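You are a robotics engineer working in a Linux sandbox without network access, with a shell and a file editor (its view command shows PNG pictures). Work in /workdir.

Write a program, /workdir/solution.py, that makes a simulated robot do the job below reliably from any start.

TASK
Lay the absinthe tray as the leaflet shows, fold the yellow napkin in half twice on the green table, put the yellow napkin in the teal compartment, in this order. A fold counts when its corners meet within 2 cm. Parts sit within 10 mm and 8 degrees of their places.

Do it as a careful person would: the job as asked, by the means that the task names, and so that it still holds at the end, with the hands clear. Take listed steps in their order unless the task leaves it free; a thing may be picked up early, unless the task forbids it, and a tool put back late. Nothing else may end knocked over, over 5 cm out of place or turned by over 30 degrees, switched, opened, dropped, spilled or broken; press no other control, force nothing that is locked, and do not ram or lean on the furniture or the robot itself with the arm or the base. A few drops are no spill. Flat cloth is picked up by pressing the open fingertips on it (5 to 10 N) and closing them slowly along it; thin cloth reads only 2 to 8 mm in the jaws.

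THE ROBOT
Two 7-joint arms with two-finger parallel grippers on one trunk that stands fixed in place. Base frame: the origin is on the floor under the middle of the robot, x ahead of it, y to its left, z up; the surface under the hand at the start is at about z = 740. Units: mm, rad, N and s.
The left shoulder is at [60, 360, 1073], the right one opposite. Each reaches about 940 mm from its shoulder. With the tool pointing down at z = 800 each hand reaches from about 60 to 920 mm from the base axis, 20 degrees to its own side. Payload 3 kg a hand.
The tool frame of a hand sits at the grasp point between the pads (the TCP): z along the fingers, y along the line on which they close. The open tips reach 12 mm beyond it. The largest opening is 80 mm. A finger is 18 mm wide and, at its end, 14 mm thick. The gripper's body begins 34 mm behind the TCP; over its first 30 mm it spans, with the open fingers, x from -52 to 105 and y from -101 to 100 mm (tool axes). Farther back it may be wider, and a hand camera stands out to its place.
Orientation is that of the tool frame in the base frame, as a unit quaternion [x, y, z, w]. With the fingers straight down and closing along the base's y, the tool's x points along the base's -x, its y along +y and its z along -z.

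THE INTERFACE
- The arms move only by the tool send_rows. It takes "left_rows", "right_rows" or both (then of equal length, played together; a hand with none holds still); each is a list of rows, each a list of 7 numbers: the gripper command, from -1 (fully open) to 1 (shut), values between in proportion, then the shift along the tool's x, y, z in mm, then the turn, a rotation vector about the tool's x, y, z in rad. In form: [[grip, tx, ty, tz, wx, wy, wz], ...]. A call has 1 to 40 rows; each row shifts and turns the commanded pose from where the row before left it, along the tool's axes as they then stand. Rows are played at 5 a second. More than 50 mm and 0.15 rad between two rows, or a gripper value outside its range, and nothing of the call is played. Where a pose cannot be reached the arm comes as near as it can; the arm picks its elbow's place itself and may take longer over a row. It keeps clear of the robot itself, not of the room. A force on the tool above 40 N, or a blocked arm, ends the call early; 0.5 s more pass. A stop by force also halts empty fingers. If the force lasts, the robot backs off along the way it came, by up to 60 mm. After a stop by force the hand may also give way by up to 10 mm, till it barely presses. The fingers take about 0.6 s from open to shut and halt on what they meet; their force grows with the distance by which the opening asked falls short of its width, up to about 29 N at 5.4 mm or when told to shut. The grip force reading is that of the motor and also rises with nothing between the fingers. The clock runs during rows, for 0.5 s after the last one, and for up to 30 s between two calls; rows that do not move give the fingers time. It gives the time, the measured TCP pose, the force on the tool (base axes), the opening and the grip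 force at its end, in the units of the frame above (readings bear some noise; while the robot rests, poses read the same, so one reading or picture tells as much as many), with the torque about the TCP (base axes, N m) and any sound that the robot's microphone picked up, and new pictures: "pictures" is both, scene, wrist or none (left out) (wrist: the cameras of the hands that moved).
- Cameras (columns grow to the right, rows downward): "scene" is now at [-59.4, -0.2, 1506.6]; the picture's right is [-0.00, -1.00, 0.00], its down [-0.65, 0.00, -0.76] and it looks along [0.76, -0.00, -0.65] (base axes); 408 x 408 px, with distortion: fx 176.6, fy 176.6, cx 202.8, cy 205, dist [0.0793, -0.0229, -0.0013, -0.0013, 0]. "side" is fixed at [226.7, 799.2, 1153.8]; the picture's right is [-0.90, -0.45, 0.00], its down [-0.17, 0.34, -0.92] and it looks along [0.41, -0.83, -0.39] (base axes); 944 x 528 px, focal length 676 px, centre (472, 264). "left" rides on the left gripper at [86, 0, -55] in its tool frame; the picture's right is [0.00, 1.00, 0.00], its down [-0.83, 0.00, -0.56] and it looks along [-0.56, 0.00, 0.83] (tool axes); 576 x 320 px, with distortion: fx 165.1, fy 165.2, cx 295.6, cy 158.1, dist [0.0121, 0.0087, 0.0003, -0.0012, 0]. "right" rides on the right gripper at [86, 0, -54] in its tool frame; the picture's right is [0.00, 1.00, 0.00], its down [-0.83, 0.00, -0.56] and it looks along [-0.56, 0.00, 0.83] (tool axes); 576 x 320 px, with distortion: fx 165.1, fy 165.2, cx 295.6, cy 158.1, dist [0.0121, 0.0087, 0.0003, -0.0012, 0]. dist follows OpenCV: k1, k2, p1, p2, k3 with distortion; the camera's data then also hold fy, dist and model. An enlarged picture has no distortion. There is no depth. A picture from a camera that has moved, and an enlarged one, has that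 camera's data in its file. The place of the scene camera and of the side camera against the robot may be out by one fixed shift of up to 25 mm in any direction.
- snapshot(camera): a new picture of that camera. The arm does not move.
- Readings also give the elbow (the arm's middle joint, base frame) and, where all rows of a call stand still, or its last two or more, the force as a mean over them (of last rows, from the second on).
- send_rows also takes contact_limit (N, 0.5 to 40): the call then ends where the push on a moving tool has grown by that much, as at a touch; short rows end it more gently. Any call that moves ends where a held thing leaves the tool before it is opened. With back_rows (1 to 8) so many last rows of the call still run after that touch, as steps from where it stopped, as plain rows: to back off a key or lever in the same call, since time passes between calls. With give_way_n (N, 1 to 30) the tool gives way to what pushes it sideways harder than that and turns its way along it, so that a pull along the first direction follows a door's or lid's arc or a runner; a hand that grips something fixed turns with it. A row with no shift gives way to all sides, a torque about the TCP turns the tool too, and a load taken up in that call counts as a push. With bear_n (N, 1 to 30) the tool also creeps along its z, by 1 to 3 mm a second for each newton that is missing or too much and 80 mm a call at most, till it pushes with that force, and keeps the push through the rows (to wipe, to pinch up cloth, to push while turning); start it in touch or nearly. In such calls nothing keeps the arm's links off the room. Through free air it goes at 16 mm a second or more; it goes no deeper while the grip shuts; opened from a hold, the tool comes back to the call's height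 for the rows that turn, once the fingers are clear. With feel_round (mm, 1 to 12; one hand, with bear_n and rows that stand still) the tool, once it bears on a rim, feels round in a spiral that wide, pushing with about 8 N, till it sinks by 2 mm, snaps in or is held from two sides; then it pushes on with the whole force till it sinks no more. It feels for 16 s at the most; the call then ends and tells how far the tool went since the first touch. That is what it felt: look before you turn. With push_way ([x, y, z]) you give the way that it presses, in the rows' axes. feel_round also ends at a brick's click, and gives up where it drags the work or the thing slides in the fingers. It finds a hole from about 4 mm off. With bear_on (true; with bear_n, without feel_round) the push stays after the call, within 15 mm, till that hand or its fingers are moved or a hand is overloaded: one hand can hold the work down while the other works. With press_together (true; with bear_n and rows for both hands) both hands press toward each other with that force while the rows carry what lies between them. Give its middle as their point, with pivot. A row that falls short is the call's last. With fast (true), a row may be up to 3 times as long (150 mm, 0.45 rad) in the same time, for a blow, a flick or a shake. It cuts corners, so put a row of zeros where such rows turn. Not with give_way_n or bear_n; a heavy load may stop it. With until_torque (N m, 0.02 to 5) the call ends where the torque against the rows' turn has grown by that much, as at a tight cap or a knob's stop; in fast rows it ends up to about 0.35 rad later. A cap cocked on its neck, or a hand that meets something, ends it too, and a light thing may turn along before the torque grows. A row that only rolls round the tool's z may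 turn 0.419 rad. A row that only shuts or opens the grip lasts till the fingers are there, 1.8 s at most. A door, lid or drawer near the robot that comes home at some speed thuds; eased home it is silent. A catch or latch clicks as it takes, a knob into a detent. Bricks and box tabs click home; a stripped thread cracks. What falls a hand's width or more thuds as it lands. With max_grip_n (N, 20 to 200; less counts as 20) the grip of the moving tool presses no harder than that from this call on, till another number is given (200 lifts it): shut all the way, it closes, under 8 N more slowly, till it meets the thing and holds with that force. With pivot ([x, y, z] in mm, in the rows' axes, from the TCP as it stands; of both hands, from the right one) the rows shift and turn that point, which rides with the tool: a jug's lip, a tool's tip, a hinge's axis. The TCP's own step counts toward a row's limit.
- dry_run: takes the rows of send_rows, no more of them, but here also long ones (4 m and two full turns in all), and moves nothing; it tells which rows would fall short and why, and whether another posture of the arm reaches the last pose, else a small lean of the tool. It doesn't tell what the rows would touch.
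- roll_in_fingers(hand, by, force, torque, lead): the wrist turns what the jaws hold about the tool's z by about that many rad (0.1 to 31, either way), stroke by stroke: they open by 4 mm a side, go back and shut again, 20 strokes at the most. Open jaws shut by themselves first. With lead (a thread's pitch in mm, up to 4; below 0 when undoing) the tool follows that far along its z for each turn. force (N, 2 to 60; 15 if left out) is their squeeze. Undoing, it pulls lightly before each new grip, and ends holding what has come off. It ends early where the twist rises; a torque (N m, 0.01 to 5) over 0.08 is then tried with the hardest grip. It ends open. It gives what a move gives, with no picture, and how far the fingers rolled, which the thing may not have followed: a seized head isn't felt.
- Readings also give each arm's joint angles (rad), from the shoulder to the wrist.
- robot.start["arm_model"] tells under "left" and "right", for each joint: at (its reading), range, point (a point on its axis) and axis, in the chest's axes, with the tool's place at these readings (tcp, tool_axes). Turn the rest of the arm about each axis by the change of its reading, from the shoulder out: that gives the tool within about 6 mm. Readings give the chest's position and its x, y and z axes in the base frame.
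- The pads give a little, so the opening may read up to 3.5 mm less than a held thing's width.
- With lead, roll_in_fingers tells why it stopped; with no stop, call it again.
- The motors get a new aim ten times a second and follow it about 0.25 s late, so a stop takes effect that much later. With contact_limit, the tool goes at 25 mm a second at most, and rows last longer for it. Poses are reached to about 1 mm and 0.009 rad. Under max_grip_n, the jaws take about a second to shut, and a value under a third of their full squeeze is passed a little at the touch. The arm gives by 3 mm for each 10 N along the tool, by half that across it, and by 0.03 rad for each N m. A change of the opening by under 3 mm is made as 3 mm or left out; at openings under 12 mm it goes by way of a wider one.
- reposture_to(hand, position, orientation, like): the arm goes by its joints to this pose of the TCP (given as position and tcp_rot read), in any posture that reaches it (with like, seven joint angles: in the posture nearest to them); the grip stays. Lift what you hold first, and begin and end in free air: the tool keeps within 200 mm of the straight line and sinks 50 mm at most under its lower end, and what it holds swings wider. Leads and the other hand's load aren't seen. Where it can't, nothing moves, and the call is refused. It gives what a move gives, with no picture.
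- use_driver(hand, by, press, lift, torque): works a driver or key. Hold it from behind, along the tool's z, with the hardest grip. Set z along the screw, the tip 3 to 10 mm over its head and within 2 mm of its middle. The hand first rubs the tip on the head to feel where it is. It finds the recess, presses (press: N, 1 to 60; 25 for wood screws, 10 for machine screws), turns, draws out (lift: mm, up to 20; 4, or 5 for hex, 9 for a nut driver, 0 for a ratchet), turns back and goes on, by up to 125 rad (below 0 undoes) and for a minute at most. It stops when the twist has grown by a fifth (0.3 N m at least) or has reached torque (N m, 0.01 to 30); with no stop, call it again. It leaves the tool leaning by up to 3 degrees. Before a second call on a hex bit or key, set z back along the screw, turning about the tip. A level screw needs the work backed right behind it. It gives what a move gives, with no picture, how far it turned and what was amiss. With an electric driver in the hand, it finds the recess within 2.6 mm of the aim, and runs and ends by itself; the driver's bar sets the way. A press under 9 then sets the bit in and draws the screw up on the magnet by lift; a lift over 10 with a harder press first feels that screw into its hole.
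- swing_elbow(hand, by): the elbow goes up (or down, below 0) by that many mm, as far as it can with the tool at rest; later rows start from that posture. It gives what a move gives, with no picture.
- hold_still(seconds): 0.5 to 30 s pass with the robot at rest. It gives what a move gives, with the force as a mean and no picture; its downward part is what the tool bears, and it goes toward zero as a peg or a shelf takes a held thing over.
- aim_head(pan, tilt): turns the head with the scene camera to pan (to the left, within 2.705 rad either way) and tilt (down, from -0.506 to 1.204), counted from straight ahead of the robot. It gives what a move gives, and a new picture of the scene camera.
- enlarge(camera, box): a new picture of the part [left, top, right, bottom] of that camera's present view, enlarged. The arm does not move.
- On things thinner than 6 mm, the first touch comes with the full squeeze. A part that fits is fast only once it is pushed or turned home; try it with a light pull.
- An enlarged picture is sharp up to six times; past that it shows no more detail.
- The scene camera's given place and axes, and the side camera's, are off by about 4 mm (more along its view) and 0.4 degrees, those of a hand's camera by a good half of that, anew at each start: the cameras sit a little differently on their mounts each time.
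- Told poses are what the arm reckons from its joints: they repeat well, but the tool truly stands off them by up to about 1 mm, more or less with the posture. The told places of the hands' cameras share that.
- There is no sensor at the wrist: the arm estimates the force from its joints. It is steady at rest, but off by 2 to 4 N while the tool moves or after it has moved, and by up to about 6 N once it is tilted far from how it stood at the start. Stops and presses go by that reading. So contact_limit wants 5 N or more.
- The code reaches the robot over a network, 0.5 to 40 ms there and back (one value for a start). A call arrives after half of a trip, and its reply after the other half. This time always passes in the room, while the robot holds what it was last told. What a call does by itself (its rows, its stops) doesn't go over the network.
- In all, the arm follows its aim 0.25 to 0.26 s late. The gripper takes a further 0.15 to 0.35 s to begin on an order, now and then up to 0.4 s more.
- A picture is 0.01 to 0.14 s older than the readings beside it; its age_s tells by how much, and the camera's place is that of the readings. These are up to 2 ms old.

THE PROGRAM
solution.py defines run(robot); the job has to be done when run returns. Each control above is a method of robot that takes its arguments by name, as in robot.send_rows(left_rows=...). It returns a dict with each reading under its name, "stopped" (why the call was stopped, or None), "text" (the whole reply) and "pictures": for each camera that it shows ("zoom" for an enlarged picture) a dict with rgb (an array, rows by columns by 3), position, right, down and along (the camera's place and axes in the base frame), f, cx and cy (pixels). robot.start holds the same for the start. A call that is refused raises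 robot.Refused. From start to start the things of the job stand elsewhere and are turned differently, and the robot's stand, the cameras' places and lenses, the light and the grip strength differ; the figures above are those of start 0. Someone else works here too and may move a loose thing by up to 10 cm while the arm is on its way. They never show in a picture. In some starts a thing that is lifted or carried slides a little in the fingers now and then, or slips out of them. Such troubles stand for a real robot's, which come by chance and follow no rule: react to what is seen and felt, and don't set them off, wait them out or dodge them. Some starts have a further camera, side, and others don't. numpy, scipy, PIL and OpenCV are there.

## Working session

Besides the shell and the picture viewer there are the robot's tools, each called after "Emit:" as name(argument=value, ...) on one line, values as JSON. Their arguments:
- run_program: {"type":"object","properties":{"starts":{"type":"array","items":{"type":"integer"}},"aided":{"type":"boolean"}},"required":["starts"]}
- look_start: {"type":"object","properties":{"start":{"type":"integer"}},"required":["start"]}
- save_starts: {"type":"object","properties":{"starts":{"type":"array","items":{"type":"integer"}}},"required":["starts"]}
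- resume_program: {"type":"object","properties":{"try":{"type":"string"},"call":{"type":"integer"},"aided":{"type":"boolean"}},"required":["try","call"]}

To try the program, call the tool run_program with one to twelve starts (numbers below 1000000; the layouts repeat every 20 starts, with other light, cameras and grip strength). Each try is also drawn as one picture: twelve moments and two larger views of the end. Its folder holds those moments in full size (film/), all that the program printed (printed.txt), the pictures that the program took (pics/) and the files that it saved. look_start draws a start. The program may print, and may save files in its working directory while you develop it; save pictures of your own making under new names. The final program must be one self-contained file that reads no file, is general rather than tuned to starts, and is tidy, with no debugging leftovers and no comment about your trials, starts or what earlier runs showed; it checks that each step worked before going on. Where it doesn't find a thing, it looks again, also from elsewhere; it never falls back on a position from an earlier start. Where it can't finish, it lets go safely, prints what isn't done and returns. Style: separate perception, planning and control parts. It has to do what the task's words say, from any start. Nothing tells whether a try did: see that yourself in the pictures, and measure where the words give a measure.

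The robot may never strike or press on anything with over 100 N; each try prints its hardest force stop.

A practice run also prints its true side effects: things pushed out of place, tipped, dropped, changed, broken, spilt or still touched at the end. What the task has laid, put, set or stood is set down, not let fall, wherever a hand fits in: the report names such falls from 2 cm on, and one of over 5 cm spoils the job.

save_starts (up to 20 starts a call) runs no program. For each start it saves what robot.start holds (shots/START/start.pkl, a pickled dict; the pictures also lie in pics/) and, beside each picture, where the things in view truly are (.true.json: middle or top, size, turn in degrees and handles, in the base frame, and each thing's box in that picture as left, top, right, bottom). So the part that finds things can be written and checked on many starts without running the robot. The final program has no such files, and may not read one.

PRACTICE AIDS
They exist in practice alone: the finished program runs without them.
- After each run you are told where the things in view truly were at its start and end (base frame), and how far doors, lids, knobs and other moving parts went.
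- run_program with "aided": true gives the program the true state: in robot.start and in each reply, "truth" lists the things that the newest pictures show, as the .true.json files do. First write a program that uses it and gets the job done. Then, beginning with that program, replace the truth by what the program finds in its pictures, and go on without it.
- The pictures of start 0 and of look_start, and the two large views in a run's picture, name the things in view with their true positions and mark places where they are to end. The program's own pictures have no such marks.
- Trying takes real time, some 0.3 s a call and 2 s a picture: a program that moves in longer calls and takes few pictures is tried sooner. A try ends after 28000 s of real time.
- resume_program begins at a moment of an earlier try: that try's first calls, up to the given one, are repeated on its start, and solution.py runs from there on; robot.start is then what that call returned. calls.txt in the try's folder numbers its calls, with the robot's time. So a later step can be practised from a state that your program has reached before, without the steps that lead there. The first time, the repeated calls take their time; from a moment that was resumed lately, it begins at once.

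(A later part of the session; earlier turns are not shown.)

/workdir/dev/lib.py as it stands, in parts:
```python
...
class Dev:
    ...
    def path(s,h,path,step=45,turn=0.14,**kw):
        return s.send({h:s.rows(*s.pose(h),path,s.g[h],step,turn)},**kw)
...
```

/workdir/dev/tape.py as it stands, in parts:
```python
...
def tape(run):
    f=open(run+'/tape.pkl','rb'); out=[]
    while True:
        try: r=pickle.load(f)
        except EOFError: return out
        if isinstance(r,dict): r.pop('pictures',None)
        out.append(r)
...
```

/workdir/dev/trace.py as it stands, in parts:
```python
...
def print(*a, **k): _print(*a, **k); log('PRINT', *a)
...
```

```bash
cd /workdir; for d in runs/087_*; do echo == $d; grep 'NAP folded\|NAP end\|NAP pat\|OFF\|MISS\|NOTF\|STOP' $d/log.txt | grep -v 'push on\|pushing' | cut -c1-170 | head -14; done | cut -c1-170 | head -150
```

```text
== runs/087_start820
  STOP left stopped in row 10 (left hand): the force on the tool changed by as muc [-0.2,-0.6,0.5] [668.3,-60.6,833.5,-1.4,-0.,0.] [0.5,0.9,0.1,1.3,-0.1,0.9,-0.7] [] #30
  STOP right stopped in row 10 (right hand): the force on the tool changed by as mu [-0.1,0.2,0.6] [679.4,-413.5,838.6,0.7,-0.,-0.] [-0.1,0.5,-0.,1.9,0.,0.7,-0.8] [] #48
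  STOP right stopped in row 4 (right hand): the force on the tool changed by as muc [0.4,0.3,1.2] [502.6,222.,762.3,1.6,-0.,0.4] [1.1,0.9,-0.1,1.5,-0.5,0.5,-0.2] [] #59
  STOP right None [3.4,-2.6,0.4] [343.4,-682.6,1080.4,0.,-0.,-0.] [-0.6,-0.4,-0.2,2.4,-0.1,1.1,-0.8] [] #142
  STOP left None [-1.1,1.1,-4.8] [358.3,38.1,769.8,-1.6,-0.,-0.5] [1.,0.4,-0.2,2.5,-1.7,0.3,0.9] [] #180
NAP folded S 10.9 [[-4,1],[5,-4],[-1,-1],[-1,3]] way -136 B [[11,-2],[5,-11],[9,-5],[13,-5]] #194
NAP pat left [626.1,35.9,760.,-1.3,0.,0.] tip err [0.7,1.8] #194
NAP folded S 10.9 [[-4,1],[5,-4],[-1,-1],[-1,3]] way -136 B [[11,-2],[5,-11],[9,-5],[13,-5]] #200
NAP folded S 11.2 [[-4,2],[6,-4],[-1,-1],[-1,3]] way -5 B  #211
NAP folded S 11.0 [[-4,2],[6,-4],[-1,-1],[-1,3]] way -12 B  #235
NAP end S 21.3 [[-4,6],[5,0],[0,-7],[-1,2]] z [1.,2.,17.,1.] centre [1.7,-6.4,3.] t 537.90 #251
NAP pat right [605.8,-271.4,766.,-0.1,0.,0.] tip err [2.7,1.] #251
NAP end S 14.1 [[-3,6],[6,-1],[-3,-8],[0,2]] z [1.,3.,3.,1.] centre [0.4,-5.8,3.] t 549.60 #259
== runs/087_start821
  STOP right stopped in row 4 (right hand): the force on the tool changed by as muc [0.7,0.4,2.5] [506.9,216.5,763.6,0.8,-0.,-0.4] [0.6,1.,0.3,1.4,0.2,0.8,-0.1] [] #59
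  STOP right None [-3.9,0.4,-3.1] [603.5,263.,987.9,1.3,0.3,0.] [0.6,0.9,0.3,1.1,-0.1,0.9,-0.5] [] #70
  STOP right stopped in row 3 (right hand): the force on the tool changed by as muc [0.6,-1.,0.4] [474.1,29.2,754.4,3.2,0.,0.] [0.7,0.6,0.,2.1,-0.,0.4,-2.4] [] #114
  STOP left stopped in row 8 (left hand): the force on the tool changed by as much [0.,-0.6,0.] [573.7,179.4,755.,-1.4,-0.,-0.] [0.1,0.6,0.2,2.2,-0.3,0.4,-0.8] [] #141
  STOP left None [-0.2,1.,-4.8] [309.7,57.1,769.9,-1.6,-0.,-0.5] [0.8,0.3,0.,2.6,-1.8,0.4,1.1] [] #203
  STOP right None [-1.3,-1.,-5.4] [309.1,-65.7,769.6,1.6,-0.,0.5] [0.5,0.3,0.4,2.6,-1.9,0.5,1.] [] #203
  STOP right None [-0.6,-0.4,-4.2] [512.2,-56.1,820.8,1.6,-0.,-0.2] [-0.1,0.6,0.6,2.1,-0.4,0.8,-0.8] [] #210
NAP folded S 11.2 [[-5,2],[5,-3],[0,-2],[1,2]] way -134 B [[10,-1],[5,-10],[6,-5],[10,-7]] #217
NAP pat left [525.4,65.4,760.,-1.3,0.,0.] tip err [0.8,3.8] #217
NAP folded S 10.8 [[-5,2],[5,-2],[0,-2],[1,3]] way -134 B [[10,-1],[6,-10],[6,-5],[11,-7]] #223
NAP folded S 11.7 [[-5,2],[6,-2],[-1,-2],[0,2]] way -4 B  #234
NAP folded S 11.2 [[-5,2],[5,-2],[-1,-2],[1,2]] way -10 B  #254
NAP end S 12.7 [[-6,4],[1,-2],[4,-4],[2,2]] z [2.,3.,4.,1.] centre [2.8,7.1,3.] t 581.10 #269
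NAP pat right [445.1,-378.5,766.,-1.1,0.,0.] tip err [-1.2,-5.] #269
== runs/087_start822
  STOP right stopped in row 4 (right hand): the force on the tool changed by as muc [0.5,-0.4,0.9] [506.,294.7,762.,1.6,-0.,0.4] [1.,1.1,-0.,1.1,-0.5,0.7,-0.2] [] #45
  STOP right stopped in row 9 (right hand): the held thing left the tool; the comma [106.3,499.1,6.3] [612.9,145.7,831.8,2.4,-0.,0.6] [0.4,0.8,0.3,1.7,-0.7,0.1,-1.2] [] #
  MISS saucer 8 12 fit 0.04 err [-55.9,89.7,0.,-0.] moved 9 #68
  STOP left stopped in row 4 (left hand): the force on the tool changed by as much [0.1,-1.1,2.2] [570.4,162.1,763.3,-0.8,-0.,-0.4] [0.6,0.6,-0.2,2.2,-0.8,0.3,0.4] [] #78
  MISS glass 1 35 fit 0.06 err [-33.,20.2,0.,0.] moved 42 #93
  MISS glass 8 12 fit 0.03 err [-61.2,34.7,0.,0.] moved 22 #108
OFF spoon misfit 1.08 true [8.8,-2.2,0.,1.] t 290.80 #152
  STOP right None [-1.1,-0.4,-4.5] [618.7,-72.8,779.,1.6,0.,-0.] [0.4,0.7,0.1,1.9,-0.1,0.6,-1.] [] #205
NAP folded S 10.0 [[-4,3],[5,-3],[-1,-2],[0,2]] way -139 B [[12,-3],[7,-11],[8,-5],[12,-7]] #243
NAP pat left [680.4,91.6,760.,-1.3,0.,0.] tip err [1.5,3.2] #243
NAP folded S 10.0 [[-4,3],[5,-3],[-1,-2],[0,2]] way -140 B [[12,-3],[7,-11],[8,-5],[12,-7]] #249
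NAP folded S 10.2 [[-4,3],[5,-2],[-2,-3],[0,2]] way -5 B  #258
NAP folded S 10.2 [[-4,3],[5,-3],[-1,-2],[0,2]] way 1 B  #280
NAP end S 20.1 [[-5,6],[4,0],[1,-7],[0,1]] z [2.,3.,16.,1.] centre [-2.,0.8,3.] t 599.40 #297
== runs/087_start826
  STOP left None [-1.9,0.1,-4.2] [675.4,227.4,779.5,-1.5,0.,0.] [0.2,0.7,-0.,1.9,0.,0.6,-1.3] [] #149
  STOP right None [-0.4,0.1,-4.8] [690.1,-32.2,778.5,1.6,-0.,0.] [0.4,0.9,0.1,1.5,-0.1,0.8,-1.1] [] #149
NAP folded S 10.3 [[-5,1],[5,-4],[1,0],[-2,3]] way -135 B [[7,-1],[2,-10],[6,-7],[9,-4]] #190
NAP pat left [674.2,117.3,760.,-1.3,0.,0.] tip err [1.4,2.] #190
NAP folded S 10.3 [[-5,1],[4,-4],[2,0],[-1,3]] way -136 B [[8,-1],[3,-10],[7,-8],[10,-5]] #196
NAP folded S 11.2 [[-5,2],[5,-4],[2,0],[-1,3]] way -4 B  #205
NAP folded S 11.1 [[-5,1],[5,-4],[1,0],[-1,3]] way -9 B  #224
NAP end S 10.3 [[-5,2],[1,-2],[4,-2],[0,2]] z [1.,3.,4.,1.] centre [-0.3,2.9,3.] t 523.30 #240
NAP pat right [740.1,-158.4,766.,2.9,0.,0.] tip err [-3.9,0.8] #240
NAP end S 10.7 [[-5,3],[2,-2],[4,-3],[0,2]] z [1.,3.,4.,1.] centre [-0.3,2.9,3.] t 544.10 #250
  MISS cube 1 4 fit 0.32 err [-0.1,-0.7,0.,-1.5] moved 1 #252
  MISS cube 2 14 fit 0.35 err [0.1,-0.5,0.,-1.5] moved 0 #254
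== runs/087_start827
  STOP right stopped in row 4 (right hand): the force on the tool changed by as muc [-0.4,0.7,1.6] [397.6,321.3,762.7,1.8,-0.,0.4] [1.1,1.,0.,1.4,-0.6,0.6,-0.2] [] #46
  STOP right None [-0.9,-0.9,-4.2] [565.1,66.5,779.8,1.6,0.,0.] [0.6,0.8,0.1,1.7,-0.2,0.6,-0.8] [] #135
  STOP left None [-1.3,1.5,-6.5] [359.2,177.1,768.6,-1.6,-0.,-0.5] [0.1,0.3,0.4,2.7,-2.3,0.4,1.1] [] #160
  STOP right None [-0.2,-1.4,-5.3] [360.4,54.7,769.7,1.6,-0.,0.5] [1.,0.5,-0.1,2.3,-1.4,0.4,0.7] [] #160
  STOP left None [-0.5,-0.4,-4.7] [613.2,183.,821.1,-1.6,-0.,0.2] [-0.3,0.7,0.6,1.9,-0.5,0.9,-1.] [] #167
NAP folded S 11.7 [[-4,2],[8,-1],[-2,-3],[-2,2]] way -138 B [[13,-1],[9,-12],[8,-3],[13,-3]] #175
NAP pat left [632.6,175.8,760.,-1.3,0.,0.] tip err [1.,2.5] #175
NAP folded S 11.7 [[-4,2],[8,-1],[-2,-3],[-2,2]] way -138 B [[13,-1],[9,-12],[8,-3],[13,-3]] #181
NAP folded S 11.2 [[-4,2],[7,-1],[-2,-3],[-1,2]] way -3 B  #190
  STOP right None [1.9,0.9,4.] [396.8,305.2,894.,1.6,0.,0.] [0.7,0.9,0.6,1.3,-0.5,1.1,-0.2] [] #211
NAP folded S 12.2 [[-4,3],[7,-2],[-2,-3],[-1,1]] way -12 B  #214
  STOP right None [-10.7,-1.,-21.1] [499.6,306.,988.6,1.6,-0.,0.] [1.,1.1,0.,0.5,-0.1,1.5,-0.6] ['right hand out of reach, approached as far as the arm can: row 21 (row 2
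== runs/087_start828
  STOP left None [-0.6,-0.7,3.9] [339.4,679.3,1083.9,-0.,0.,-0.] [-0.1,-0.5,-0.6,2.4,-0.3,1.1,-0.6] [] #34
  STOP right stopped in row 4 (right hand): the force on the tool changed by as muc [0.4,0.3,1.6] [489.9,170.7,762.7,1.6,0.,0.4] [1.1,0.8,-0.2,1.8,-0.5,0.4,-0.2] [] #60
  STOP left None [-4.,-1.,1.4] [336.,679.,1081.4,0.,0.,-0.] [-0.2,-0.5,-0.6,2.4,-0.3,1.1,-0.6] [] #91
NAP folded S 12.1 [[-5,0],[6,-5],[1,2],[-2,4]] way -134 B [[8,-2],[2,-12],[9,-8],[12,-5]] #220
NAP pat left [672.,83.7,760.,-1.3,0.,0.] tip err [0.9,2.8] #220
NAP folded S 12.1 [[-5,0],[6,-5],[1,2],[-2,4]] way -134 B [[8,-2],[2,-12],[9,-8],[12,-5]] #226
NAP folded S 12.4 [[-5,0],[6,-5],[1,1],[-2,3]] way -5 B  #236
  STOP right None [-2.6,0.7,3.2] [491.6,175.2,893.2,1.6,0.,-0.] [0.4,0.7,0.6,1.6,-0.5,1.,-0.4] [] #253
NAP folded S 12.2 [[-5,0],[6,-5],[1,1],[-2,3]] way -10 B  #255
  STOP right None [2.4,0.4,3.4] [526.8,-535.8,993.4,-0.5,-0.,0.] [-0.1,-0.,-0.2,2.3,-0.,0.9,0.2] [] #263
NAP end S 10.3 [[-4,4],[5,-2],[2,-4],[-2,2]] z [1.,2.,4.,1.] centre [-6.,-2.7,3.] t 589.60 #271
NAP pat right [659.5,-374.,766.,0.3,0.,0.] tip err [3.1,2.3] #271
NAP end S 10.8 [[-4,4],[5,-2],[2,-4],[-2,2]] z [1.,3.,4.,1.] centre [-6.,-2.7,3.] t 602.00 #279
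== runs/087_start829
  STOP left None [3.,1.1,-5.6] [343.,681.1,1074.4,-0.,0.,0.] [-0.2,-0.5,-0.6,2.4,-0.3,1.1,-0.6] [] #36
  STOP left None [-0.3,0.4,-5.1] [360.,58.2,768.9,-1.6,-0.,-0.5] [1.,0.4,-0.2,2.5,-1.8,0.3,1.] [] #177
NAP folded S 12.6 [[-3,2],[8,-3],[-2,-2],[-3,2]] way -136 B [[13,-4],[7,-15],[9,-5],[13,-4]] #191
NAP pat left [631.4,55.4,760.,-1.3,0.,0.] tip err [0.1,3.6] #191
NAP folded S 12.6 [[-3,2],[8,-3],[-2,-2],[-3,2]] way -137 B [[13,-4],[7,-15],[9,-5],[13,-4]] #197
NAP folded S 12.7 [[-3,2],[9,-2],[-3,-2],[-3,2]] way -4 B  #208
NAP folded S 13.3 [[-3,2],[9,-3],[-3,-1],[-3,2]] way -13 B  #232
NAP end S 9.0 [[-3,3],[5,2],[0,-5],[-1,1]] z [1.,2.,4.,1.] centre [-5.,7.,3.] t 538.10 #248
NAP pat right [644.,-281.2,766.,2.9,0.,0.] tip err [-1.2,-1.1] #248
NAP end S 8.2 [[-3,2],[5,1],[0,-5],[-1,1]] z [1.,2.,3.,1.] centre [-5.,6.,3.] t 557.70 #256
== runs/087_start831
  STOP right stopped in row 4 (right hand): the force on the tool changed by as muc [-0.1,0.5,0.4] [545.7,178.6,761.5,1.6,0.,0.4] [1.,0.9,-0.2,1.6,-0.4,0.4,-0.3] [] #61
  STOP left None [-1.7,0.6,-4.] [653.9,86.8,779.7,-1.6,0.,0.] [0.2,0.8,0.2,1.8,-0.3,0.6,-1.] [] #179
  STOP right None [-0.8,0.,-4.3] [666.6,-172.7,778.5,1.6,-0.,0.] [0.1,0.7,0.2,1.9,-0.2,0.6,-1.2] [] #179
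  STOP left None [-1.6,1.8,-5.] [459.5,96.6,769.6,-1.6,-0.,-0.5] [1.,0.5,-0.5,2.3,-2.,0.,1.1] [] #204
NAP folded S 10.3 [[-4,1],[5,-4],[0,0],[0,3]] way -134 B [[10,-1],[5,-10],[9,-5],[12,-5]] #219
NAP pat left [675.9,102.7,760.,-1.3,0.,0.] tip err [1.1,2.1] #219
NAP folded S 10.3 [[-4,1],[5,-4],[0,0],[0,3]] way -135 B [[10,-1],[5,-10],[9,-5],[12,-5]] #225
NAP folded S 10.2 [[-4,1],[5,-4],[-1,0],[0,3]] way -5 B  #234
NAP folded S 11.0 [[-5,1],[5,-4],[-1,0],[0,3]] way -17 B  #257
  STOP right None [-12.9,-1.5,-15.8] [596.5,232.,991.4,1.6,-0.,0.] [0.8,1.1,0.2,0.5,-0.2,1.5,-0.7] ['right hand out of reach, approached as far as the arm can: row 21 (ro
== runs/087_start832
  STOP right None [-1.5,0.1,-4.2] [350.3,401.7,967.8,1.3,0.2,0.] [0.9,1.,0.6,0.9,-0.5,1.1,0.1] [] #18
  STOP right None [-3.7,0.7,2.2] [362.4,-447.1,875.2,2.5,0.2,-0.] [-0.5,-0.2,0.2,2.9,0.2,0.6,-2.9] [] #28
  STOP right stopped in row 10 (right hand): the force on the tool changed by as mu [-0.5,-0.3,1.3] [365.6,-448.1,839.3,2.5,0.2,0.] [-0.5,-0.1,0.2,2.9,0.2,0.5,-3.] [] #31
  STOP right None [0.8,-3.4,81.4] [299.8,225.7,878.4,4.2,0.,-0.4] [0.6,0.7,0.8,1.8,-1.,1.2,-2.4] ['right hand out of reach, approached as far as the arm can: row 1 (row 1
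  STOP right stopped in row 4 (right hand): the force on the tool changed by as muc [-0.4,0.2,0.3] [291.9,186.8,761.4,1.8,-0.,0.4] [1.3,0.7,-0.2,2.1,-0.8,0.3,0.1] [] #67
  STOP right stopped in row 9 (right hand): the force on the tool changed by as muc [0.,0.2,0.] [431.9,-526.,869.,0.4,-0.,-0.] [-0.2,0.,-0.2,2.7,-0.,0.4,-0.8] [] #94
  STOP left None [-85.,-2.1,13.7] [343.2,60.4,840.6,-1.6,-0.,-0.] [0.3,0.1,0.5,2.7,-0.2,0.4,-0.6] ['right hand out of reach, approached as far as the arm can: row 8 (row 
  STOP right None [-98.3,-2.1,9.6] [331.2,-65.4,836.5,1.6,0.,0.] [1.1,0.5,-0.4,2.1,-2.8,-0.6,2.1] ['right hand out of reach, approached as far as the arm can: row 8 (row 
  STOP right None [-0.2,0.5,-110.1] [329.6,-67.4,829.9,1.6,0.,0.] [1.2,0.5,-0.5,2.2,-2.7,-0.6,1.9] ['right hand out of reach, approached as far as the arm can: row 4 (row
  STOP right None [9.2,585.7,-233.9] [349.2,-94.3,846.1,1.5,0.,0.] [1.1,0.4,-0.5,2.2,-2.8,-0.6,2.1] ['right hand out of reach, approached as far as the arm can: row 3 (ro
  STOP right None [-0.1,-0.7,-247.4] [349.1,-95.,852.6,1.5,0.,0.] [1.1,0.4,-0.5,2.2,-2.8,-0.6,2.1] ['right hand out of reach, approached as far as the arm can: row 1 (row
== runs/087_start835
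  STOP right stopped in row 4 (right hand): the force on the tool changed by as muc [0.,1.,1.1] [502.7,211.9,762.2,1.8,-0.,0.4] [1.,0.9,-0.1,1.6,-0.5,0.4,-0.4] [] #60
OFF saucer misfit 0.88 true [0.1,-9.8,0.,0.] t 159.10 #74
  STOP right None [-0.6,-0.9,-4.] [771.6,-432.5,837.3,0.8,0.,0.4] [0.1,0.7,-0.2,1.7,-0.3,0.4,-0.6] [] #82
  STOP right stopped in row 9 (right hand): the force on the tool changed by as muc [-0.3,0.,-0.2] [814.4,-474.4,868.8,0.6,0.2,0.] [-0.2,0.8,0.,1.4,0.1,0.8,-0.8] [] #103
  STOP left None [-1.1,-0.3,-4.1] [655.1,86.6,779.2,-1.5,0.,-0.] [0.3,0.7,0.1,1.8,-0.1,0.6,-1.] [] #177
  STOP right None [-0.5,-0.6,-4.4] [667.8,-173.3,778.9,1.6,-0.,0.] [0.2,0.7,0.1,1.9,-0.1,0.6,-1.2] [] #177
NAP folded S 11.2 [[-7,0],[4,-4],[2,0],[1,5]] way -135 B [[8,0],[3,-10],[7,-8],[12,-8]] #215
NAP pat left [679.4,74.2,760.,-1.3,0.,0.] tip err [-1.,2.8] #215
NAP folded S 11.7 [[-6,1],[4,-5],[2,-1],[1,5]] way -136 B [[10,0],[4,-10],[8,-8],[14,-7]] #221
NAP folded S 10.5 [[-6,0],[4,-4],[1,-1],[1,5]] way -4 B  #230
  STOP left None [3.4,0.8,3.8] [343.4,680.8,1083.8,-0.,-0.,-0.] [0.,-0.5,-0.8,2.4,-0.4,1.2,-0.5] [] #244
NAP folded S 11.0 [[-6,1],[4,-5],[1,0],[1,4]] way -7 B  #249
NAP end S 11.6 [[-5,5],[1,-2],[2,-5],[2,2]] z [2.,3.,4.,1.] centre [-2.8,-11.7,3.] t 574.60 #265
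NAP pat right [743.2,-389.,766.,-0.5,0.,0.] tip err [3.,1.] #265
== runs/087_start838
  STOP right stopped in row 6 (right hand): the force on the tool changed by as muc [0.4,-0.2,17.3] [556.,-523.5,855.3,0.6,0.4,0.] [-0.5,0.3,0.2,2.4,0.7,0.3,-1.6] [] #30
  STOP right stopped in row 3 (right hand): the force on the tool changed by as muc [0.7,-0.3,17.1] [556.3,-523.6,855.1,0.6,0.3,-0.] [-0.5,0.3,0.2,2.4,0.7,0.3,-1.6] [] #3
  MISS saucer 1 35 fit 0.38 err [-30.8,-6.8,0.,-0.] moved 42 #41
  MISS saucer 8 12 fit -0.04 err [-86.1,-30.3,0.,-0.] moved 17 #58
  STOP right stopped in row 4 (right hand): the force on the tool changed by as muc [-0.1,-0.5,2.2] [548.8,229.8,763.3,0.8,0.,-0.4] [0.7,1.1,0.2,1.1,0.3,0.9,-0.2] [] #69
  STOP left stopped in row 6 (left hand): the held thing left the tool; the comman [131.6,133.2,-10.] [672.3,343.2,883.,-0.8,0.,-0.] [-0.2,0.5,0.3,2.,-0.2,0.7,-0.7] [] #8
  STOP left stopped in row 6 (left hand): the held thing left the tool; the comman [113.8,111.7,-9.3] [654.5,321.7,883.7,-0.3,0.,-0.] [-0.2,0.4,0.2,2.,-0.2,0.7,-0.1] [] #
  STOP left stopped in row 6 (left hand): the held thing left the tool; the comman [93.3,92.9,-9.1] [634.,302.9,883.9,-1.4,0.,-0.] [-0.1,0.4,0.2,2.1,-0.1,0.7,-1.2] [] #14
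  MISS glass 8 12 fit 0.20 err [7.8,6.3,0.,-0.] moved 22 #160
  STOP left stopped in row 9 (left hand): the force on the tool changed by as much [0.2,-0.3,1.1] [540.9,209.7,859.1,-1.,-0.,0.] [0.,0.2,0.3,2.4,-0.1,0.5,-0.6] [] #175
  STOP left stopped in row 8 (left hand): the force on the tool changed by as much [-0.1,-0.5,-0.5] [413.1,-30.5,754.9,0.,-0.2,0.] [0.4,0.6,0.3,2.2,-0.1,0.5,0.9] [] #213
  STOP left None [-0.3,1.5,-5.5] [310.3,57.1,769.5,-1.6,-0.,-0.5] [0.8,0.3,0.1,2.6,-1.8,0.4,1.1] [] #299
  STOP left None [-0.7,0.6,-3.9] [562.3,62.3,821.4,-1.6,0.,0.2] [0.1,0.6,0.5,2.,-0.2,0.8,-0.9] [] #306
NAP folded S 10.9 [[-3,3],[7,-3],[-3,-1],[-1,2]] way -139 B [[12,-1],[6,-11],[8,-2],[11,-3]] #313
== runs/087_start839
  STOP left None [-2.5,-0.3,-3.9] [337.5,679.7,1076.1,-0.,0.,0.] [-0.1,-0.5,-0.7,2.4,-0.3,1.1,-0.6] [] #34
```

```bash
cd /workdir; grep -v '  rec' runs/087_start838/log.txt | sed -n 1,60p | cut -c1-260; cat dev/tape.py
```

```text
  see tray 1 10 fit 0.72 err [-1.7,2.1,0.,0.4] moved 2 #16
PLAN carafe right cost 2.1 spot None yaw 75 pitch 20 rel roll 0 spin 195 cpu 0.5 #16
  see carafe 1 35 fit 0.71 err [-0.8,-0.5,0.,-0.] moved 2 #19
  see carafe 1 35 fit 0.63 err [0.1,1.1,0.,-0.] moved 2 #21
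  picked carafe 27.50 22.80 #24
  stays tray best 0.62 [0.8,1.6,0.,-0.2] open 27.40 #28
  STOP right stopped in row 6 (right hand): the force on the tool changed by as muc [0.4,-0.2,17.3] [556.,-523.5,855.3,0.6,0.4,0.] [-0.5,0.3,0.2,2.4,0.7,0.3,-1.6] [] #30
  STOP right stopped in row 3 (right hand): the force on the tool changed by as muc [0.7,-0.3,17.1] [556.3,-523.6,855.1,0.6,0.3,-0.] [-0.5,0.3,0.2,2.4,0.7,0.3,-1.6] [] #31
  see carafe 1 14 fit 0.51 err [-0.,0.3,0.,0.] moved 1 #35
LAID carafe misfit 0.15 true [-1.,-2.,0.,-0.] t 74.60 #35
PLAN saucer right cost 5.0 spot None yaw 90 pitch 0 rel roll 36 spin 120 cpu 0.5 #35
  see saucer 1 35 fit 0.97 err [-0.7,0.3,0.,0.] moved 1 #39
  MISS saucer 1 35 fit 0.38 err [-30.8,-6.8,0.,-0.] moved 42 #41
PRINT Looking again: the saucer is not where it was #41
  see leaflet 8 12 fit 0.79 err [2.,0.8,0.,-0.3] moved 0 #58
  see tray 8 12 fit 0.84 err [-0.4,2.8,0.,-0.2] moved 2 #58
  see rest 8 12 fit 0.87 err [1.,-0.6,0.,0.4] moved 0 #58
  MISS saucer 8 12 fit -0.04 err [-86.1,-30.3,0.,-0.] moved 17 #58
  see spoon 8 12 fit 0.70 err [0.9,-0.4,0.,-0.] moved 1 #58
  see cube 8 12 fit 0.48 err [0.3,1.,-1.,-0.2] moved 1 #58
  see glass 8 12 fit 0.50 err [1.5,0.4,0.,0.] moved 1 #58
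PLAN saucer right cost 6.1 spot None yaw 45 pitch 0 rel roll -36 spin 195 cpu 0.4 #58
  see saucer 1 35 fit 0.98 err [-0.8,1.2,0.,-0.] moved 2 #65
  see saucer 1 35 fit 0.85 err [-0.2,1.4,0.,-0.] moved 1 #67
  STOP right stopped in row 4 (right hand): the force on the tool changed by as muc [-0.1,-0.5,2.2] [548.8,229.8,763.3,0.8,0.,-0.4] [0.7,1.1,0.2,1.1,0.3,0.9,-0.2] [] #69
  picked saucer 7.00 23.60 #70
  stays tray best 0.51 [-1.4,1.9,0.,-0.] open 3.70 #73
  see saucer 1 14 fit 0.95 err [0.1,1.7,0.,0.] moved 3 #79
LAID saucer misfit 0.30 true [-0.5,1.5,0.,-0.] t 151.70 #79
PLAN glass left cost 0.0 spot [540.7,210.,740.,-2.8] yaw -45 pitch 0 rel roll 0 spin 105 cpu 0.7 #79
  see glass 1 35 fit 0.53 err [0.6,-0.3,0.,0.] moved 0 #82
  see glass 1 35 fit 0.51 err [0.4,-0.7,0.,0.] moved 0 #84
  picked glass 71.10 22.70 #87
  STOP left stopped in row 6 (left hand): the held thing left the tool; the comman [131.6,133.2,-10.] [672.3,343.2,883.,-0.8,0.,-0.] [-0.2,0.5,0.3,2.,-0.2,0.7,-0.7] [] #89
PRINT Looking again: stopped in row 6 (left hand): the held thing left the tool; the commanded pose is now the measured one #90
  see leaflet 8 12 fit 0.83 err [2.3,1.3,0.,-0.3] moved 1 #104
  see tray 8 12 fit 0.82 err [1.1,0.7,0.,-0.4] moved 3 #104
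  see rest 8 12 fit 0.87 err [1.1,-1.2,0.,0.5] moved 0 #104
  see spoon 8 12 fit 0.71 err [0.4,-0.5,0.,-0.2] moved 0 #104
  see cube 8 12 fit 0.45 err [0.3,0.8,-1.,-1.5] moved 1 #104
  see glass 8 12 fit 0.29 err [1.,4.3,0.,-0.] moved 22 #104
PLAN glass left cost 0.1 spot [540.7,210.,740.,-2.8] yaw 0 pitch 0 rel roll 0 spin 105 cpu 0.7 #104
  see glass 1 35 fit 0.56 err [0.4,0.4,0.,-0.] moved 4 #110
  see glass 1 35 fit 0.58 err [-0.5,0.7,0.,-0.] moved 1 #112
  picked glass 72.10 23.00 #115
  STOP left stopped in row 6 (left hand): the held thing left the tool; the comman [113.8,111.7,-9.3] [654.5,321.7,883.7,-0.3,0.,-0.] [-0.2,0.4,0.2,2.,-0.2,0.7,-0.1] [] #117
PRINT Looking again: stopped in row 6 (left hand): the held thing left the tool; the commanded pose is now the measured one #118
  see leaflet 8 12 fit 0.80 err [2.1,0.9,0.,-0.3] moved 0 #132
  see tray 8 12 fit 0.84 err [0.2,0.4,0.,-0.2] moved 3 #132
  see rest 8 12 fit 0.87 err [1.2,-0.2,0.,0.4] moved 1 #132
  see spoon 8 12 fit 0.70 err [0.7,0.3,0.,-0.] moved 1 #132
  see cube 8 12 fit 0.47 err [0.2,1.4,-1.,0.] moved 0 #132
  see glass 8 12 fit 0.44 err [2.6,2.,0.,0.] moved 22 #132
PLAN glass left cost 0.1 spot [540.7,210.,740.,-2.8] yaw -90 pitch 0 rel roll 0 spin 105 cpu 0.7 #132
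  see glass 1 35 fit 0.46 err [0.6,-0.2,0.,0.] moved 3 #138
  see glass 1 35 fit 0.46 err [0.2,0.1,0.,0.] moved 0 #140
  picked glass 72.40 23.30 #143
  STOP left stopped in row 6 (left hand): the held thing left the tool; the comman [93.3,92.9,-9.1] [634.,302.9,883.9,-1.4,0.,-0.] [-0.1,0.4,0.2,2.1,-0.1,0.7,-1.2] [] #145
PRINT Looking again: stopped in row 6 (left hand): the held thing left the tool; the commanded pose is now the measured one #146
  see leaflet 8 12 fit 0.86 err [2.1,-0.2,0.,-0.2] moved 1 #160
import pickle,re,sys,glob,numpy as np
np.set_printoptions(precision=1,suppress=True,linewidth=200)
def tape(run):
    f=open(run+'/tape.pkl','rb'); out=[]
    while True:
        try: r=pickle.load(f)
        except EOFError: return out
        if isinstance(r,dict): r.pop('pictures',None)
        out.append(r)
def marks(run,pat): return [int(l.rsplit('#',1)[1]) for l in open(run+'/log.txt') if re.search(pat,l)]
```

```bash
cd /workdir; grep -v '  rec' runs/087_start835/log.txt | sed -n 1,36p | cut -c1-200; python3 - <<'E'
import sys; sys.path[:0]=['dev','.']
from tape import *
import numpy as np
np.set_printoptions(precision=2,suppress=True,linewidth=200)
for run,a,b in (('runs/087_start832',163,183),):
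    T=tape(run)
    for i in range(a,b):
        r=T[i]
        if isinstance(r,dict) and 'right_position' in r: print(i,np.array(r['right_position']).round(),np.array(r['right_joint angles']),np.array(r['right_elbow']).round(),'| L',np.array(r['left_position']).round(),np.array(r['left_joint angles']))
        else: print(i,str(r)[:150])
print(T[0]['arm_model']['right']['range'])
E
sed -n 163,183p runs/087_start832/calls.txt | cut -c1-150
```

```text
  see tray 1 10 fit 0.69 err [-1.,-0.3,0.,0.4] moved 2 #16
PLAN carafe left cost 0.2 spot [521.3,-240.,740.,-2.3] yaw -180 pitch 0 rel roll 0 spin 30 cpu 0.6 #16
  see carafe 1 35 fit 0.73 err [0.8,-0.6,0.,-0.] moved 5 #20
  see carafe 1 35 fit 0.65 err [0.6,-0.1,0.,-0.] moved 0 #22
  picked carafe 27.40 25.90 #25
PLAN carafe right cost 0.0 spot None yaw 61 pitch 0 rel roll 0 spin 165 cpu 0.3 #32
  see carafe 1 35 fit 0.75 err [-0.3,-0.8,0.,-0.] moved 1 #38
  see carafe 1 35 fit 0.67 err [-0.3,-0.5,0.,-0.] moved 0 #40
  picked carafe 27.20 25.70 #43
  stays tray best 0.61 [0.2,0.,0.,-0.1] open 27.00 #47
  see carafe 1 14 fit 0.60 err [0.2,0.3,0.,0.] moved 2 #53
LAID carafe misfit 0.18 true [-0.2,-1.6,0.,-0.] t 120.00 #53
PLAN saucer right cost 5.6 spot None yaw 105 pitch 0 rel roll 29 spin 180 cpu 0.4 #53
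  see saucer 1 35 fit 0.99 err [-0.5,0.,0.,0.] moved 2 #56
  see saucer 1 35 fit 0.78 err [-0.6,-0.5,0.,0.] moved 1 #58
  STOP right stopped in row 4 (right hand): the force on the tool changed by as muc [0.,1.,1.1] [502.7,211.9,762.2,1.8,-0.,0.4] [1.,0.9,-0.1,1.6,-0.5,0.4,-0.4] [] #60
  picked saucer 5.30 26.60 #61
  stays tray best 0.39 [-1.7,-0.,0.,0.4] open 2.90 #64
  see saucer 1 14 fit 0.91 err [0.5,0.2,0.,-0.] moved 9 #70
  see saucer 2 14 fit 0.94 err [0.3,0.1,0.,-0.] moved 9 #72
  see saucer 3 14 fit 0.95 err [0.3,-0.,0.,-0.] moved 9 #74
OFF saucer misfit 0.88 true [0.1,-9.8,0.,0.] t 159.10 #74
PLAN saucer right cost 9.7 spot None yaw 46 pitch 0 rel roll 29 spin 180 cpu 0.2 #74
  see saucer 1 35 fit 0.96 err [0.4,-0.3,0.,-0.] moved 0 #76
  see saucer 1 35 fit 0.77 err [0.4,0.,0.,-0.] moved 0 #78
  picked saucer 4.60 26.10 #81
  STOP right None [-0.6,-0.9,-4.] [771.6,-432.5,837.3,0.8,0.,0.4] [0.1,0.7,-0.2,1.7,-0.3,0.4,-0.6] [] #82
  stays tray best 0.38 [-0.4,0.5,0.,0.3] open 2.70 #84
  see saucer 1 14 fit 0.92 err [-0.,0.5,0.,-0.] moved 1 #90
LAID saucer misfit 0.15 true [1.6,-8.4,0.,0.] t 182.00 #90
PLAN glass right cost 0.6 spot None yaw 45 pitch 10 rel roll 0 spin 165 cpu 0.3 #90
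  see glass 1 35 fit 0.53 err [-0.3,-0.5,0.,-0.] moved 1 #92
  see glass 1 35 fit 0.43 err [-0.4,-0.9,0.,-0.] moved 0 #94
  picked glass 72.40 25.90 #97
  stays saucer best 0.75 [0.2,0.4,0.,-0.] open 72.40 #101
  STOP right stopped in row 9 (right hand): the force on the tool changed by as muc [-0.3,0.,-0.2] [814.4,-474.4,868.8,0.6,0.2,0.] [-0.2,0.8,0.,1.4,0.1,0.8,-0.8] [] #103
163 [ 342. -680. 1079.] [-0.03 -0.52 -0.75  2.43 -0.38  1.14 -0.54] [ -44. -413. 1378.] | L [525. -59. 939.] [ 0.56  0.39  0.19  1.9  -0.09  0.86 -2.36]
164 [ 342. -680. 1080.] [-0.34 -0.42 -0.47  2.44 -0.2   1.09 -0.68] [ -11. -374. 1392.] | L [525. -59. 939.] [ 0.56  0.39  0.19  1.9  -0.09  0.86 -2.36]
165 [ 342. -681. 1078.] [-0.66 -0.38 -0.18  2.44 -0.07  1.07 -0.79] [  19. -347. 1397.] | L [525. -59. 939.] [ 0.56  0.39  0.19  1.9  -0.09  0.86 -2.36]
166 [ 342. -680. 1079.] [-0.66 -0.38 -0.18  2.44 -0.07  1.07 -0.79] [  19. -346. 1397.] | L [458.  -5. 991.] [ 0.83  0.21 -0.16  1.98  0.25  1.23  0.55]
167 {'stopped': None, 'text': '1.58 times; it has an f, cx and cy of its own', '1.58 times; it has an f, cx and cy of its own': '', 'truth': [{'name': 'wa
168 [ 342. -680. 1079.] [-0.66 -0.38 -0.18  2.44 -0.07  1.07 -0.79] [  19. -346. 1397.] | L [305.  85. 911.] [ 0.98 -0.24 -0.15  2.81 -0.06  0.56 -0.69]
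169 {'stopped': None, 'text': '2.92 times; it has an f, cx and cy of its own', '2.92 times; it has an f, cx and cy of its own': '', 'truth': [{'name': 'wa
170 [295. -95. 910.] [ 0.35 -0.31  0.55  2.85  0.3   0.58 -0.94] [  16. -330. 1395.] | L [305.  84. 911.] [ 0.98 -0.24 -0.15  2.81 -0.06  0.56 -0.69]
171 [295. -95. 910.] [ 0.63 -0.28  0.24  2.86  0.12  0.56 -0.81] [  40. -350. 1399.] | L [305.  84. 911.] [ 0.98 -0.24 -0.15  2.81 -0.06  0.56 -0.69]
172 {'stopped': None, 'text': '2.93 times; it has an f, cx and cy of its own', '2.93 times; it has an f, cx and cy of its own': '', 'truth': [{'name': 'wa
173 {'stopped': None, 'text': "left hand would fall short: row 3, 4 (row 3: the arm would meet the robot's body; short by 14.0 mm and 0.0 rad; another pos
174 {'stopped': None, 'text': 'every row is in reach', 'every row is in reach': '', 'truth': [{'name': 'walnut serving tray', 'centre': [486.0, -429.0, 75
175 {'stopped': None, 'text': 'every row is in reach', 'every row is in reach': '', 'truth': [{'name': 'walnut serving tray', 'centre': [486.0, -429.0, 75
176 [261. -63. 744.] [ 1.64  0.52 -0.66  2.55 -1.96  0.03  1.46] [  95. -145. 1316.] | L [268.  59. 745.] [ 0.77  0.39  0.14  2.6  -1.85  0.36  1.15]
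177 [261. -63. 760.] [ 1.74  0.49 -0.77  2.58 -1.91 -0.    1.4 ] [  82. -153. 1324.] | L [261.  60. 758.] [ 0.78  0.34  0.15  2.64 -1.8   0.36  1.11]
178 [261. -64. 759.] [ 1.75  0.49 -0.77  2.58 -1.91  0.    1.4 ] [  82. -152. 1324.] | L [260.  59. 758.] [ 0.78  0.34  0.15  2.64 -1.79  0.35  1.09]
179 [261. -64. 771.] [ 1.89  0.5  -0.93  2.62 -1.78 -0.06  1.29] [  61. -153. 1326.] | L [260.  59. 772.] [ 0.77  0.29  0.15  2.67 -1.72  0.34  1.02]
180 [308. -64. 828.] [ 1.33  0.5  -0.59  2.21 -2.62 -0.57  1.91] [ 154. -166. 1319.] | L [307.  62. 828.] [ 0.29  0.11  0.54  2.76 -0.21  0.29 -0.53]
181 [331. -65. 836.] [ 1.14  0.46 -0.39  2.15 -2.82 -0.57  2.07] [ 177. -183. 1322.] | L [343.  60. 841.] [ 0.25  0.12  0.53  2.68 -0.18  0.36 -0.62]
182 [330. -66. 762.] [ 1.22  0.66 -0.55  2.17 -2.39 -0.48  1.64] [ 186. -140. 1279.] | L [343.  60. 763.] [ 0.48  0.38  0.22  2.61 -0.52  0.17 -0.36]
[[-2.86234, 2.86234], [-1.72788, 1.72788], [-2.86234, 2.86234], [0.10472, 3.03687], [-2.86234, 2.86234], [-0.57596, 3.12414], [-3.64774, 2.07694]]
163 337.0 s reposture_to
164 338.3 s reposture_to
165 345.7 s send_rows
166 345.7 s enlarge
167 349.9 s send_rows
168 350.0 s enlarge
169 357.3 s send_rows
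170 358.6 s reposture_to
171 358.7 s enlarge
172 358.8 s dry_run
173 358.8 s dry_run
174 358.9 s dry_run
175 363.1 s send_rows
176 368.8 s send_rows
177 370.3 s send_rows
178 371.1 s send_rows
179 372.8 s send_rows
180 375.0 s send_rows
181 378.8 s send_rows
182 381.6 s send_rows
183 383.7 s send_rows
```

```bash
cd /workdir; python3 - <<'E'
import sys; sys.path[:0]=['dev','.']
from tape import *
import numpy as np
np.set_printoptions(precision=1,suppress=True,linewidth=200)
T=tape('runs/087_start838')
for i in [86,87,88,89,90,115,116,117,118,143,144,145,146]+list(range(166,177)):
    r=T[i]
    if isinstance(r,dict) and 'left_position' in r:
        g=[(t['centre'],t.get('tilt')) for t in r.get('truth') or [] if 'glass' in t['name']]
        print(i,r['time_s'],np.array(r['left_position']),r['left_opening'],r['left_finger_force'],np.array(r['left_contact_force']),g,[l[:100] for l in r['text'].split('\n') if 'sound' in l or 'thud' in l or 'left the' in l])
T=tape('runs/087_start835')
last=None
for i in range(55,100):
    r=T[i]
    if isinstance(r,dict):
        g=[(t['name'][-6:],t['centre'],t['yaw']) for t in r.get('truth') or [] if t['name'].endswith(('tray','saucer'))]
        if 'right_position' in r: print(i,np.array(r['right_position']),r['right_opening'],r['right_finger_force'],np.array(r['right_contact_force']),g)
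        else: print(i,g)
E
```

```text
86 166.2 [709.1 380.7 857.9] 80.1 0.1 [1.  0.1 0.8] [([709.0, 381.0, 803.0], 0)] []
87 170.6 [709.  380.5 857.8] 71.1 22.7 [0.7 0.1 0.6] [([709.0, 381.0, 803.0], 0)] []
88 171.7 [709.1 380.8 880.3] 71.1 23.0 [ 0.7  0.2 -2. ] [([709.0, 381.0, 826.0], 0)] []
89 173.8 [672.3 343.2 883. ] 0.0 18.3 [1.1 1.3 0.3] [([694.0, 360.0, 803.0], 0)] ['stopped in row 6 (left hand): the held thing left the tool; the commanded pose is now the measured o']
90 175.3 [672.4 343.2 882.9] 0.0 17.6 [1.  1.4 0.3] [([694.0, 360.0, 803.0], 0)] []
115 211.2 [693.5 360.6 857.4] 72.1 23.0 [ 1.2 -0.1  1.4] [([694.0, 361.0, 803.0], 0)] []
116 212.4 [693.  360.8 878.7] 72.1 22.9 [ 1.4  0.8 -2.6] [([693.0, 361.0, 825.0], 0)] []
117 214.1 [654.5 321.7 883.7] 21.1 0.6 [1.3 0.2 1.1] [([675.0, 343.0, 803.0], 0)] ['stopped in row 6 (left hand): the held thing left the tool; the commanded pose is now the measured o']
118 215.7 [654.7 322.  883.3] 0.0 15.9 [1.3 0.2 0.7] [([675.0, 343.0, 803.0], 0)] []
143 253.7 [675.1 343.2 857.9] 72.4 23.3 [0.3 0.2 0.9] [([675.0, 343.0, 803.0], 0)] []
144 254.9 [674.5 343.1 880.3] 72.4 22.7 [ 0.4 -0.1 -2.2] [([674.0, 343.0, 826.0], 0)] []
145 256.8 [634.  302.9 883.9] 16.0 0.0 [1.5 1.  1.2] [([652.0, 321.0, 803.0], 0)] ['stopped in row 6 (left hand): the held thing left the tool; the commanded pose is now the measured o']
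146 258.4 [634.  302.9 883.8] 0.0 18.0 [1.6 0.6 1. ] [([652.0, 321.0, 803.0], 0)] []
167 289.7 [653.6 320.7 906.1] 80.1 0.1 [1.2 0.  0.7] [([652.0, 321.0, 803.0], 0)] []
169 290.8 [652.  320.6 888.3] 80.1 0.1 [1.7 0.8 1.1] [([652.0, 321.0, 803.0], 0)] []
170 292.7 [652.7 320.3 858.9] 80.1 0.0 [1.5 0.9 0.3] [([652.0, 321.0, 803.0], 0)] []
171 297.3 [652.8 320.9 858.8] 70.6 23.0 [1.4 0.5 0.3] [([652.0, 322.0, 803.0], 0)] []
172 298.4 [653.2 321.5 880.3] 70.6 22.8 [ 1.5  0.3 -3.2] [([653.0, 322.0, 825.0], 0)] []
173 302.0 [541.1 208.9 893.1] 70.6 22.8 [ 1.4 -0.4 -1.9] [([541.0, 210.0, 838.0], 0)] []
174 302.9 [540.4 209.9 882.8] 70.6 22.5 [ 0.  -0.6 -1.8] [([540.0, 211.0, 827.0], 0)] []
175 305.5 [540.9 209.7 859.1] 70.6 22.8 [ 0.8  0.6 -0.9] [([541.0, 211.0, 804.0], 0)] []
176 310.7 [539.9 209.6 859. ] 80.1 0.1 [0.6 0.8 0.5] [([541.0, 211.0, 803.0], 0)] []
55 [502.6 212.6 880.6] 30.0 0.0 [-0.5  0.3 -0.7] [('g tray', [714.0, -431.0, 751.0], -134.0), ('saucer', [554.0, 225.0, 749.0], -180.0)]
56 [('g tray', [714.0, -431.0, 751.0], -134.0), ('saucer', [554.0, 225.0, 749.0], -180.0)]
57 [503.5 211.9 797.3] 30.0 0.0 [-1.  -0.4 -1.6] [('g tray', [714.0, -431.0, 751.0], -134.0), ('saucer', [554.0, 225.0, 749.0], -180.0)]
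58 [('g tray', [714.0, -431.0, 751.0], -134.0), ('saucer', [554.0, 225.0, 749.0], -180.0)]
59 [503.1 210.8 780.2] 30.0 0.0 [-0.6  0.  -1.8] [('g tray', [714.0, -431.0, 751.0], -134.0), ('saucer', [554.0, 225.0, 749.0], -180.0)]
60 [502.7 211.9 762.2] 30.0 0.0 [-1.2 -0.8 -1.5] [('g tray', [714.0, -431.0, 751.0], -134.0), ('saucer', [554.0, 225.0, 749.0], -180.0)]
61 [501.8 211.2 762.8] 5.3 26.6 [-0.6 -0.8 -0.3] [('g tray', [714.0, -431.0, 751.0], -134.0), ('saucer', [554.0, 226.0, 749.0], -178.0)]
62 [502.8 211.6 832.2] 2.9 26.5 [-0.2 -0.1 -2.5] [('g tray', [714.0, -431.0, 751.0], -134.0), ('saucer', [547.0, 224.0, 796.0], -180.0)]
63 [ 773.3 -438.7  834.2] 2.9 25.7 [-0.9  0.6 -3.4] [('g tray', [714.0, -431.0, 751.0], -134.0), ('saucer', [810.0, -473.0, 803.0], 122.0)]
64 [('g tray', [714.0, -431.0, 751.0], -134.0), ('saucer', [810.0, -473.0, 803.0], 122.0)]
65 [ 776.  -436.7  822.8] 2.9 25.9 [-0.7  0.9 -3.1] [('g tray', [714.0, -431.0, 751.0], -134.0), ('saucer', [813.0, -471.0, 791.0], 122.0)]
66 [ 776.6 -436.9  801.5] 2.9 25.7 [-0.4 -0.2 -2.2] [('g tray', [714.0, -431.0, 751.0], -134.0), ('saucer', [813.0, -471.0, 770.0], 122.0)]
67 [ 776.7 -437.   801.4] 19.9 0.1 [-0.5 -0.4 -1.6] [('g tray', [714.0, -431.0, 751.0], -134.0), ('saucer', [809.0, -468.0, 755.0], 123.0)]
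68 [ 768.  -429.5  819.8] 19.9 0.1 [-0.9 -1.2 -1.9] [('g tray', [714.0, -431.0, 751.0], -134.0), ('saucer', [809.0, -468.0, 755.0], 123.0)]
69 [ 768.7 -430.1  843.7] 59.9 0.0 [-0.4 -0.3 -2.9] [('g tray', [714.0, -431.0, 751.0], -134.0), ('saucer', [809.0, -468.0, 755.0], 123.0)]
70 [('g tray', [714.0, -431.0, 751.0], -134.0), ('saucer', [809.0, -468.0, 755.0], 123.0)]
71 [ 791.4 -406.8  873.5] 80.0 0.0 [-0.2 -0.5 -1.7] [('g tray', [714.0, -431.0, 751.0], -134.0), ('saucer', [809.0, -468.0, 755.0], 123.0)]
72 [('g tray', [714.0, -431.0, 751.0], -134.0), ('saucer', [809.0, -468.0, 755.0], 123.0)]
73 [ 824.6 -406.6  874.1] 80.0 0.2 [-0.7 -1.2 -0.6] [('g tray', [714.0, -431.0, 751.0], -134.0), ('saucer', [809.0, -468.0, 755.0], 123.0)]
74 [('g tray', [714.0, -431.0, 751.0], -134.0), ('saucer', [809.0, -468.0, 755.0], 123.0)]
75 [ 771.2 -431.4  888. ] 29.6 0.1 [-0.2 -0.6 -0.6] [('g tray', [714.0, -431.0, 751.0], -134.0), ('saucer', [809.0, -468.0, 755.0], 123.0)]
76 [('g tray', [714.0, -431.0, 751.0], -134.0), ('saucer', [809.0, -468.0, 755.0], 123.0)]
77 [ 771.5 -431.8  803.1] 29.6 0.1 [ 0.1 -0.4 -0.7] [('g tray', [714.0, -431.0, 751.0], -134.0), ('saucer', [809.0, -468.0, 755.0], 123.0)]
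78 [('g tray', [714.0, -431.0, 751.0], -134.0), ('saucer', [809.0, -468.0, 755.0], 123.0)]
79 [ 771.1 -431.7  785.8] 29.6 0.0 [ 0.2 -1.  -0.6] [('g tray', [714.0, -431.0, 751.0], -134.0), ('saucer', [809.0, -468.0, 755.0], 123.0)]
80 [ 771.6 -432.   767.9] 29.6 0.1 [-0.3 -0.6  0.7] [('g tray', [714.0, -431.0, 751.0], -134.0), ('saucer', [810.0, -468.0, 755.0], 123.0)]
81 [ 772.2 -431.6  771.3] 4.6 26.1 [-0.9 -0.8  4.1] [('g tray', [719.0, -436.0, 751.0], -134.0), ('saucer', [811.0, -470.0, 756.0], 123.0)]
82 [ 771.6 -432.5  837.3] 2.7 26.2 [-1.3 -0.2 -2.6] [('g tray', [719.0, -436.0, 751.0], -134.0), ('saucer', [805.0, -465.0, 799.0], 121.0)]
83 [ 777.  -436.8  836. ] 2.7 26.5 [-0.2 -0.5 -3.1] [('g tray', [719.0, -436.0, 751.0], -134.0), ('saucer', [813.0, -472.0, 803.0], 122.0)]
84 [('g tray', [719.0, -436.0, 751.0], -134.0), ('saucer', [813.0, -472.0, 803.0], 122.0)]
85 [ 776.8 -436.8  822. ] 2.7 25.8 [-0.5  0.3 -2.2] [('g tray', [719.0, -436.0, 751.0], -134.0), ('saucer', [813.0, -472.0, 789.0], 122.0)]
86 [ 775.7 -437.6  801.1] 2.7 25.9 [-0.3  0.  -2.2] [('g tray', [719.0, -436.0, 751.0], -134.0), ('saucer', [812.0, -473.0, 768.0], 122.0)]
87 [ 775.8 -438.   801.1] 20.3 0.1 [-0.1  0.4 -1.2] [('g tray', [719.0, -436.0, 751.0], -134.0), ('saucer', [814.0, -475.0, 755.0], 124.0)]
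88 [ 768.6 -429.6  820.1] 20.3 0.1 [ 0.3 -0.4 -1.9] [('g tray', [719.0, -436.0, 751.0], -134.0), ('saucer', [814.0, -475.0, 755.0], 124.0)]
89 [ 768.3 -429.4  842.8] 60.4 0.0 [-0.4  0.3 -1.4] [('g tray', [719.0, -436.0, 751.0], -134.0), ('saucer', [814.0, -475.0, 755.0], 124.0)]
90 [('g tray', [719.0, -436.0, 751.0], -134.0), ('saucer', [814.0, -475.0, 755.0], 124.0)]
91 [687.5 157.1 992.5] 80.0 0.0 [ 0.7 -0.7 -0.6] [('g tray', [719.0, -436.0, 751.0], -134.0), ('saucer', [814.0, -475.0, 755.0], 124.0)]
92 [('g tray', [719.0, -436.0, 751.0], -134.0), ('saucer', [814.0, -475.0, 755.0], 124.0)]
93 [688.2 156.1 905.7] 80.0 0.1 [-0.7 -0.2 -0.3] [('g tray', [719.0, -436.0, 751.0], -134.0), ('saucer', [814.0, -475.0, 755.0], 124.0)]
94 [('g tray', [719.0, -436.0, 751.0], -134.0), ('saucer', [814.0, -475.0, 755.0], 124.0)]
95 [688.1 156.4 889.4] 80.0 0.1 [ 0.3 -0.8  0.8] [('g tray', [719.0, -436.0, 751.0], -134.0), ('saucer', [814.0, -475.0, 755.0], 124.0)]
96 [689.  156.  857.8] 80.0 0.0 [ 0.3 -0.6  0.5] [('g tray', [719.0, -436.0, 751.0], -134.0), ('saucer', [814.0, -475.0, 755.0], 124.0)]
97 [688.9 156.1 858. ] 72.4 25.9 [ 0.1 -0.5  0.6] [('g tray', [719.0, -436.0, 751.0], -134.0), ('saucer', [814.0, -475.0, 755.0], 124.0)]
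98 [689.4 155.1 879.6] 72.4 26.1 [ 0.  -0.7 -2.5] [('g tray', [719.0, -436.0, 751.0], -134.0), ('saucer', [814.0, -475.0, 755.0], 124.0)]
99 [ 807.7 -399.8  902.2] 72.4 26.1 [-0.7 -0.8 -2.3] [('g tray', [719.0, -436.0, 751.0], -134.0), ('saucer', [814.0, -475.0, 755.0], 124.0)]
```

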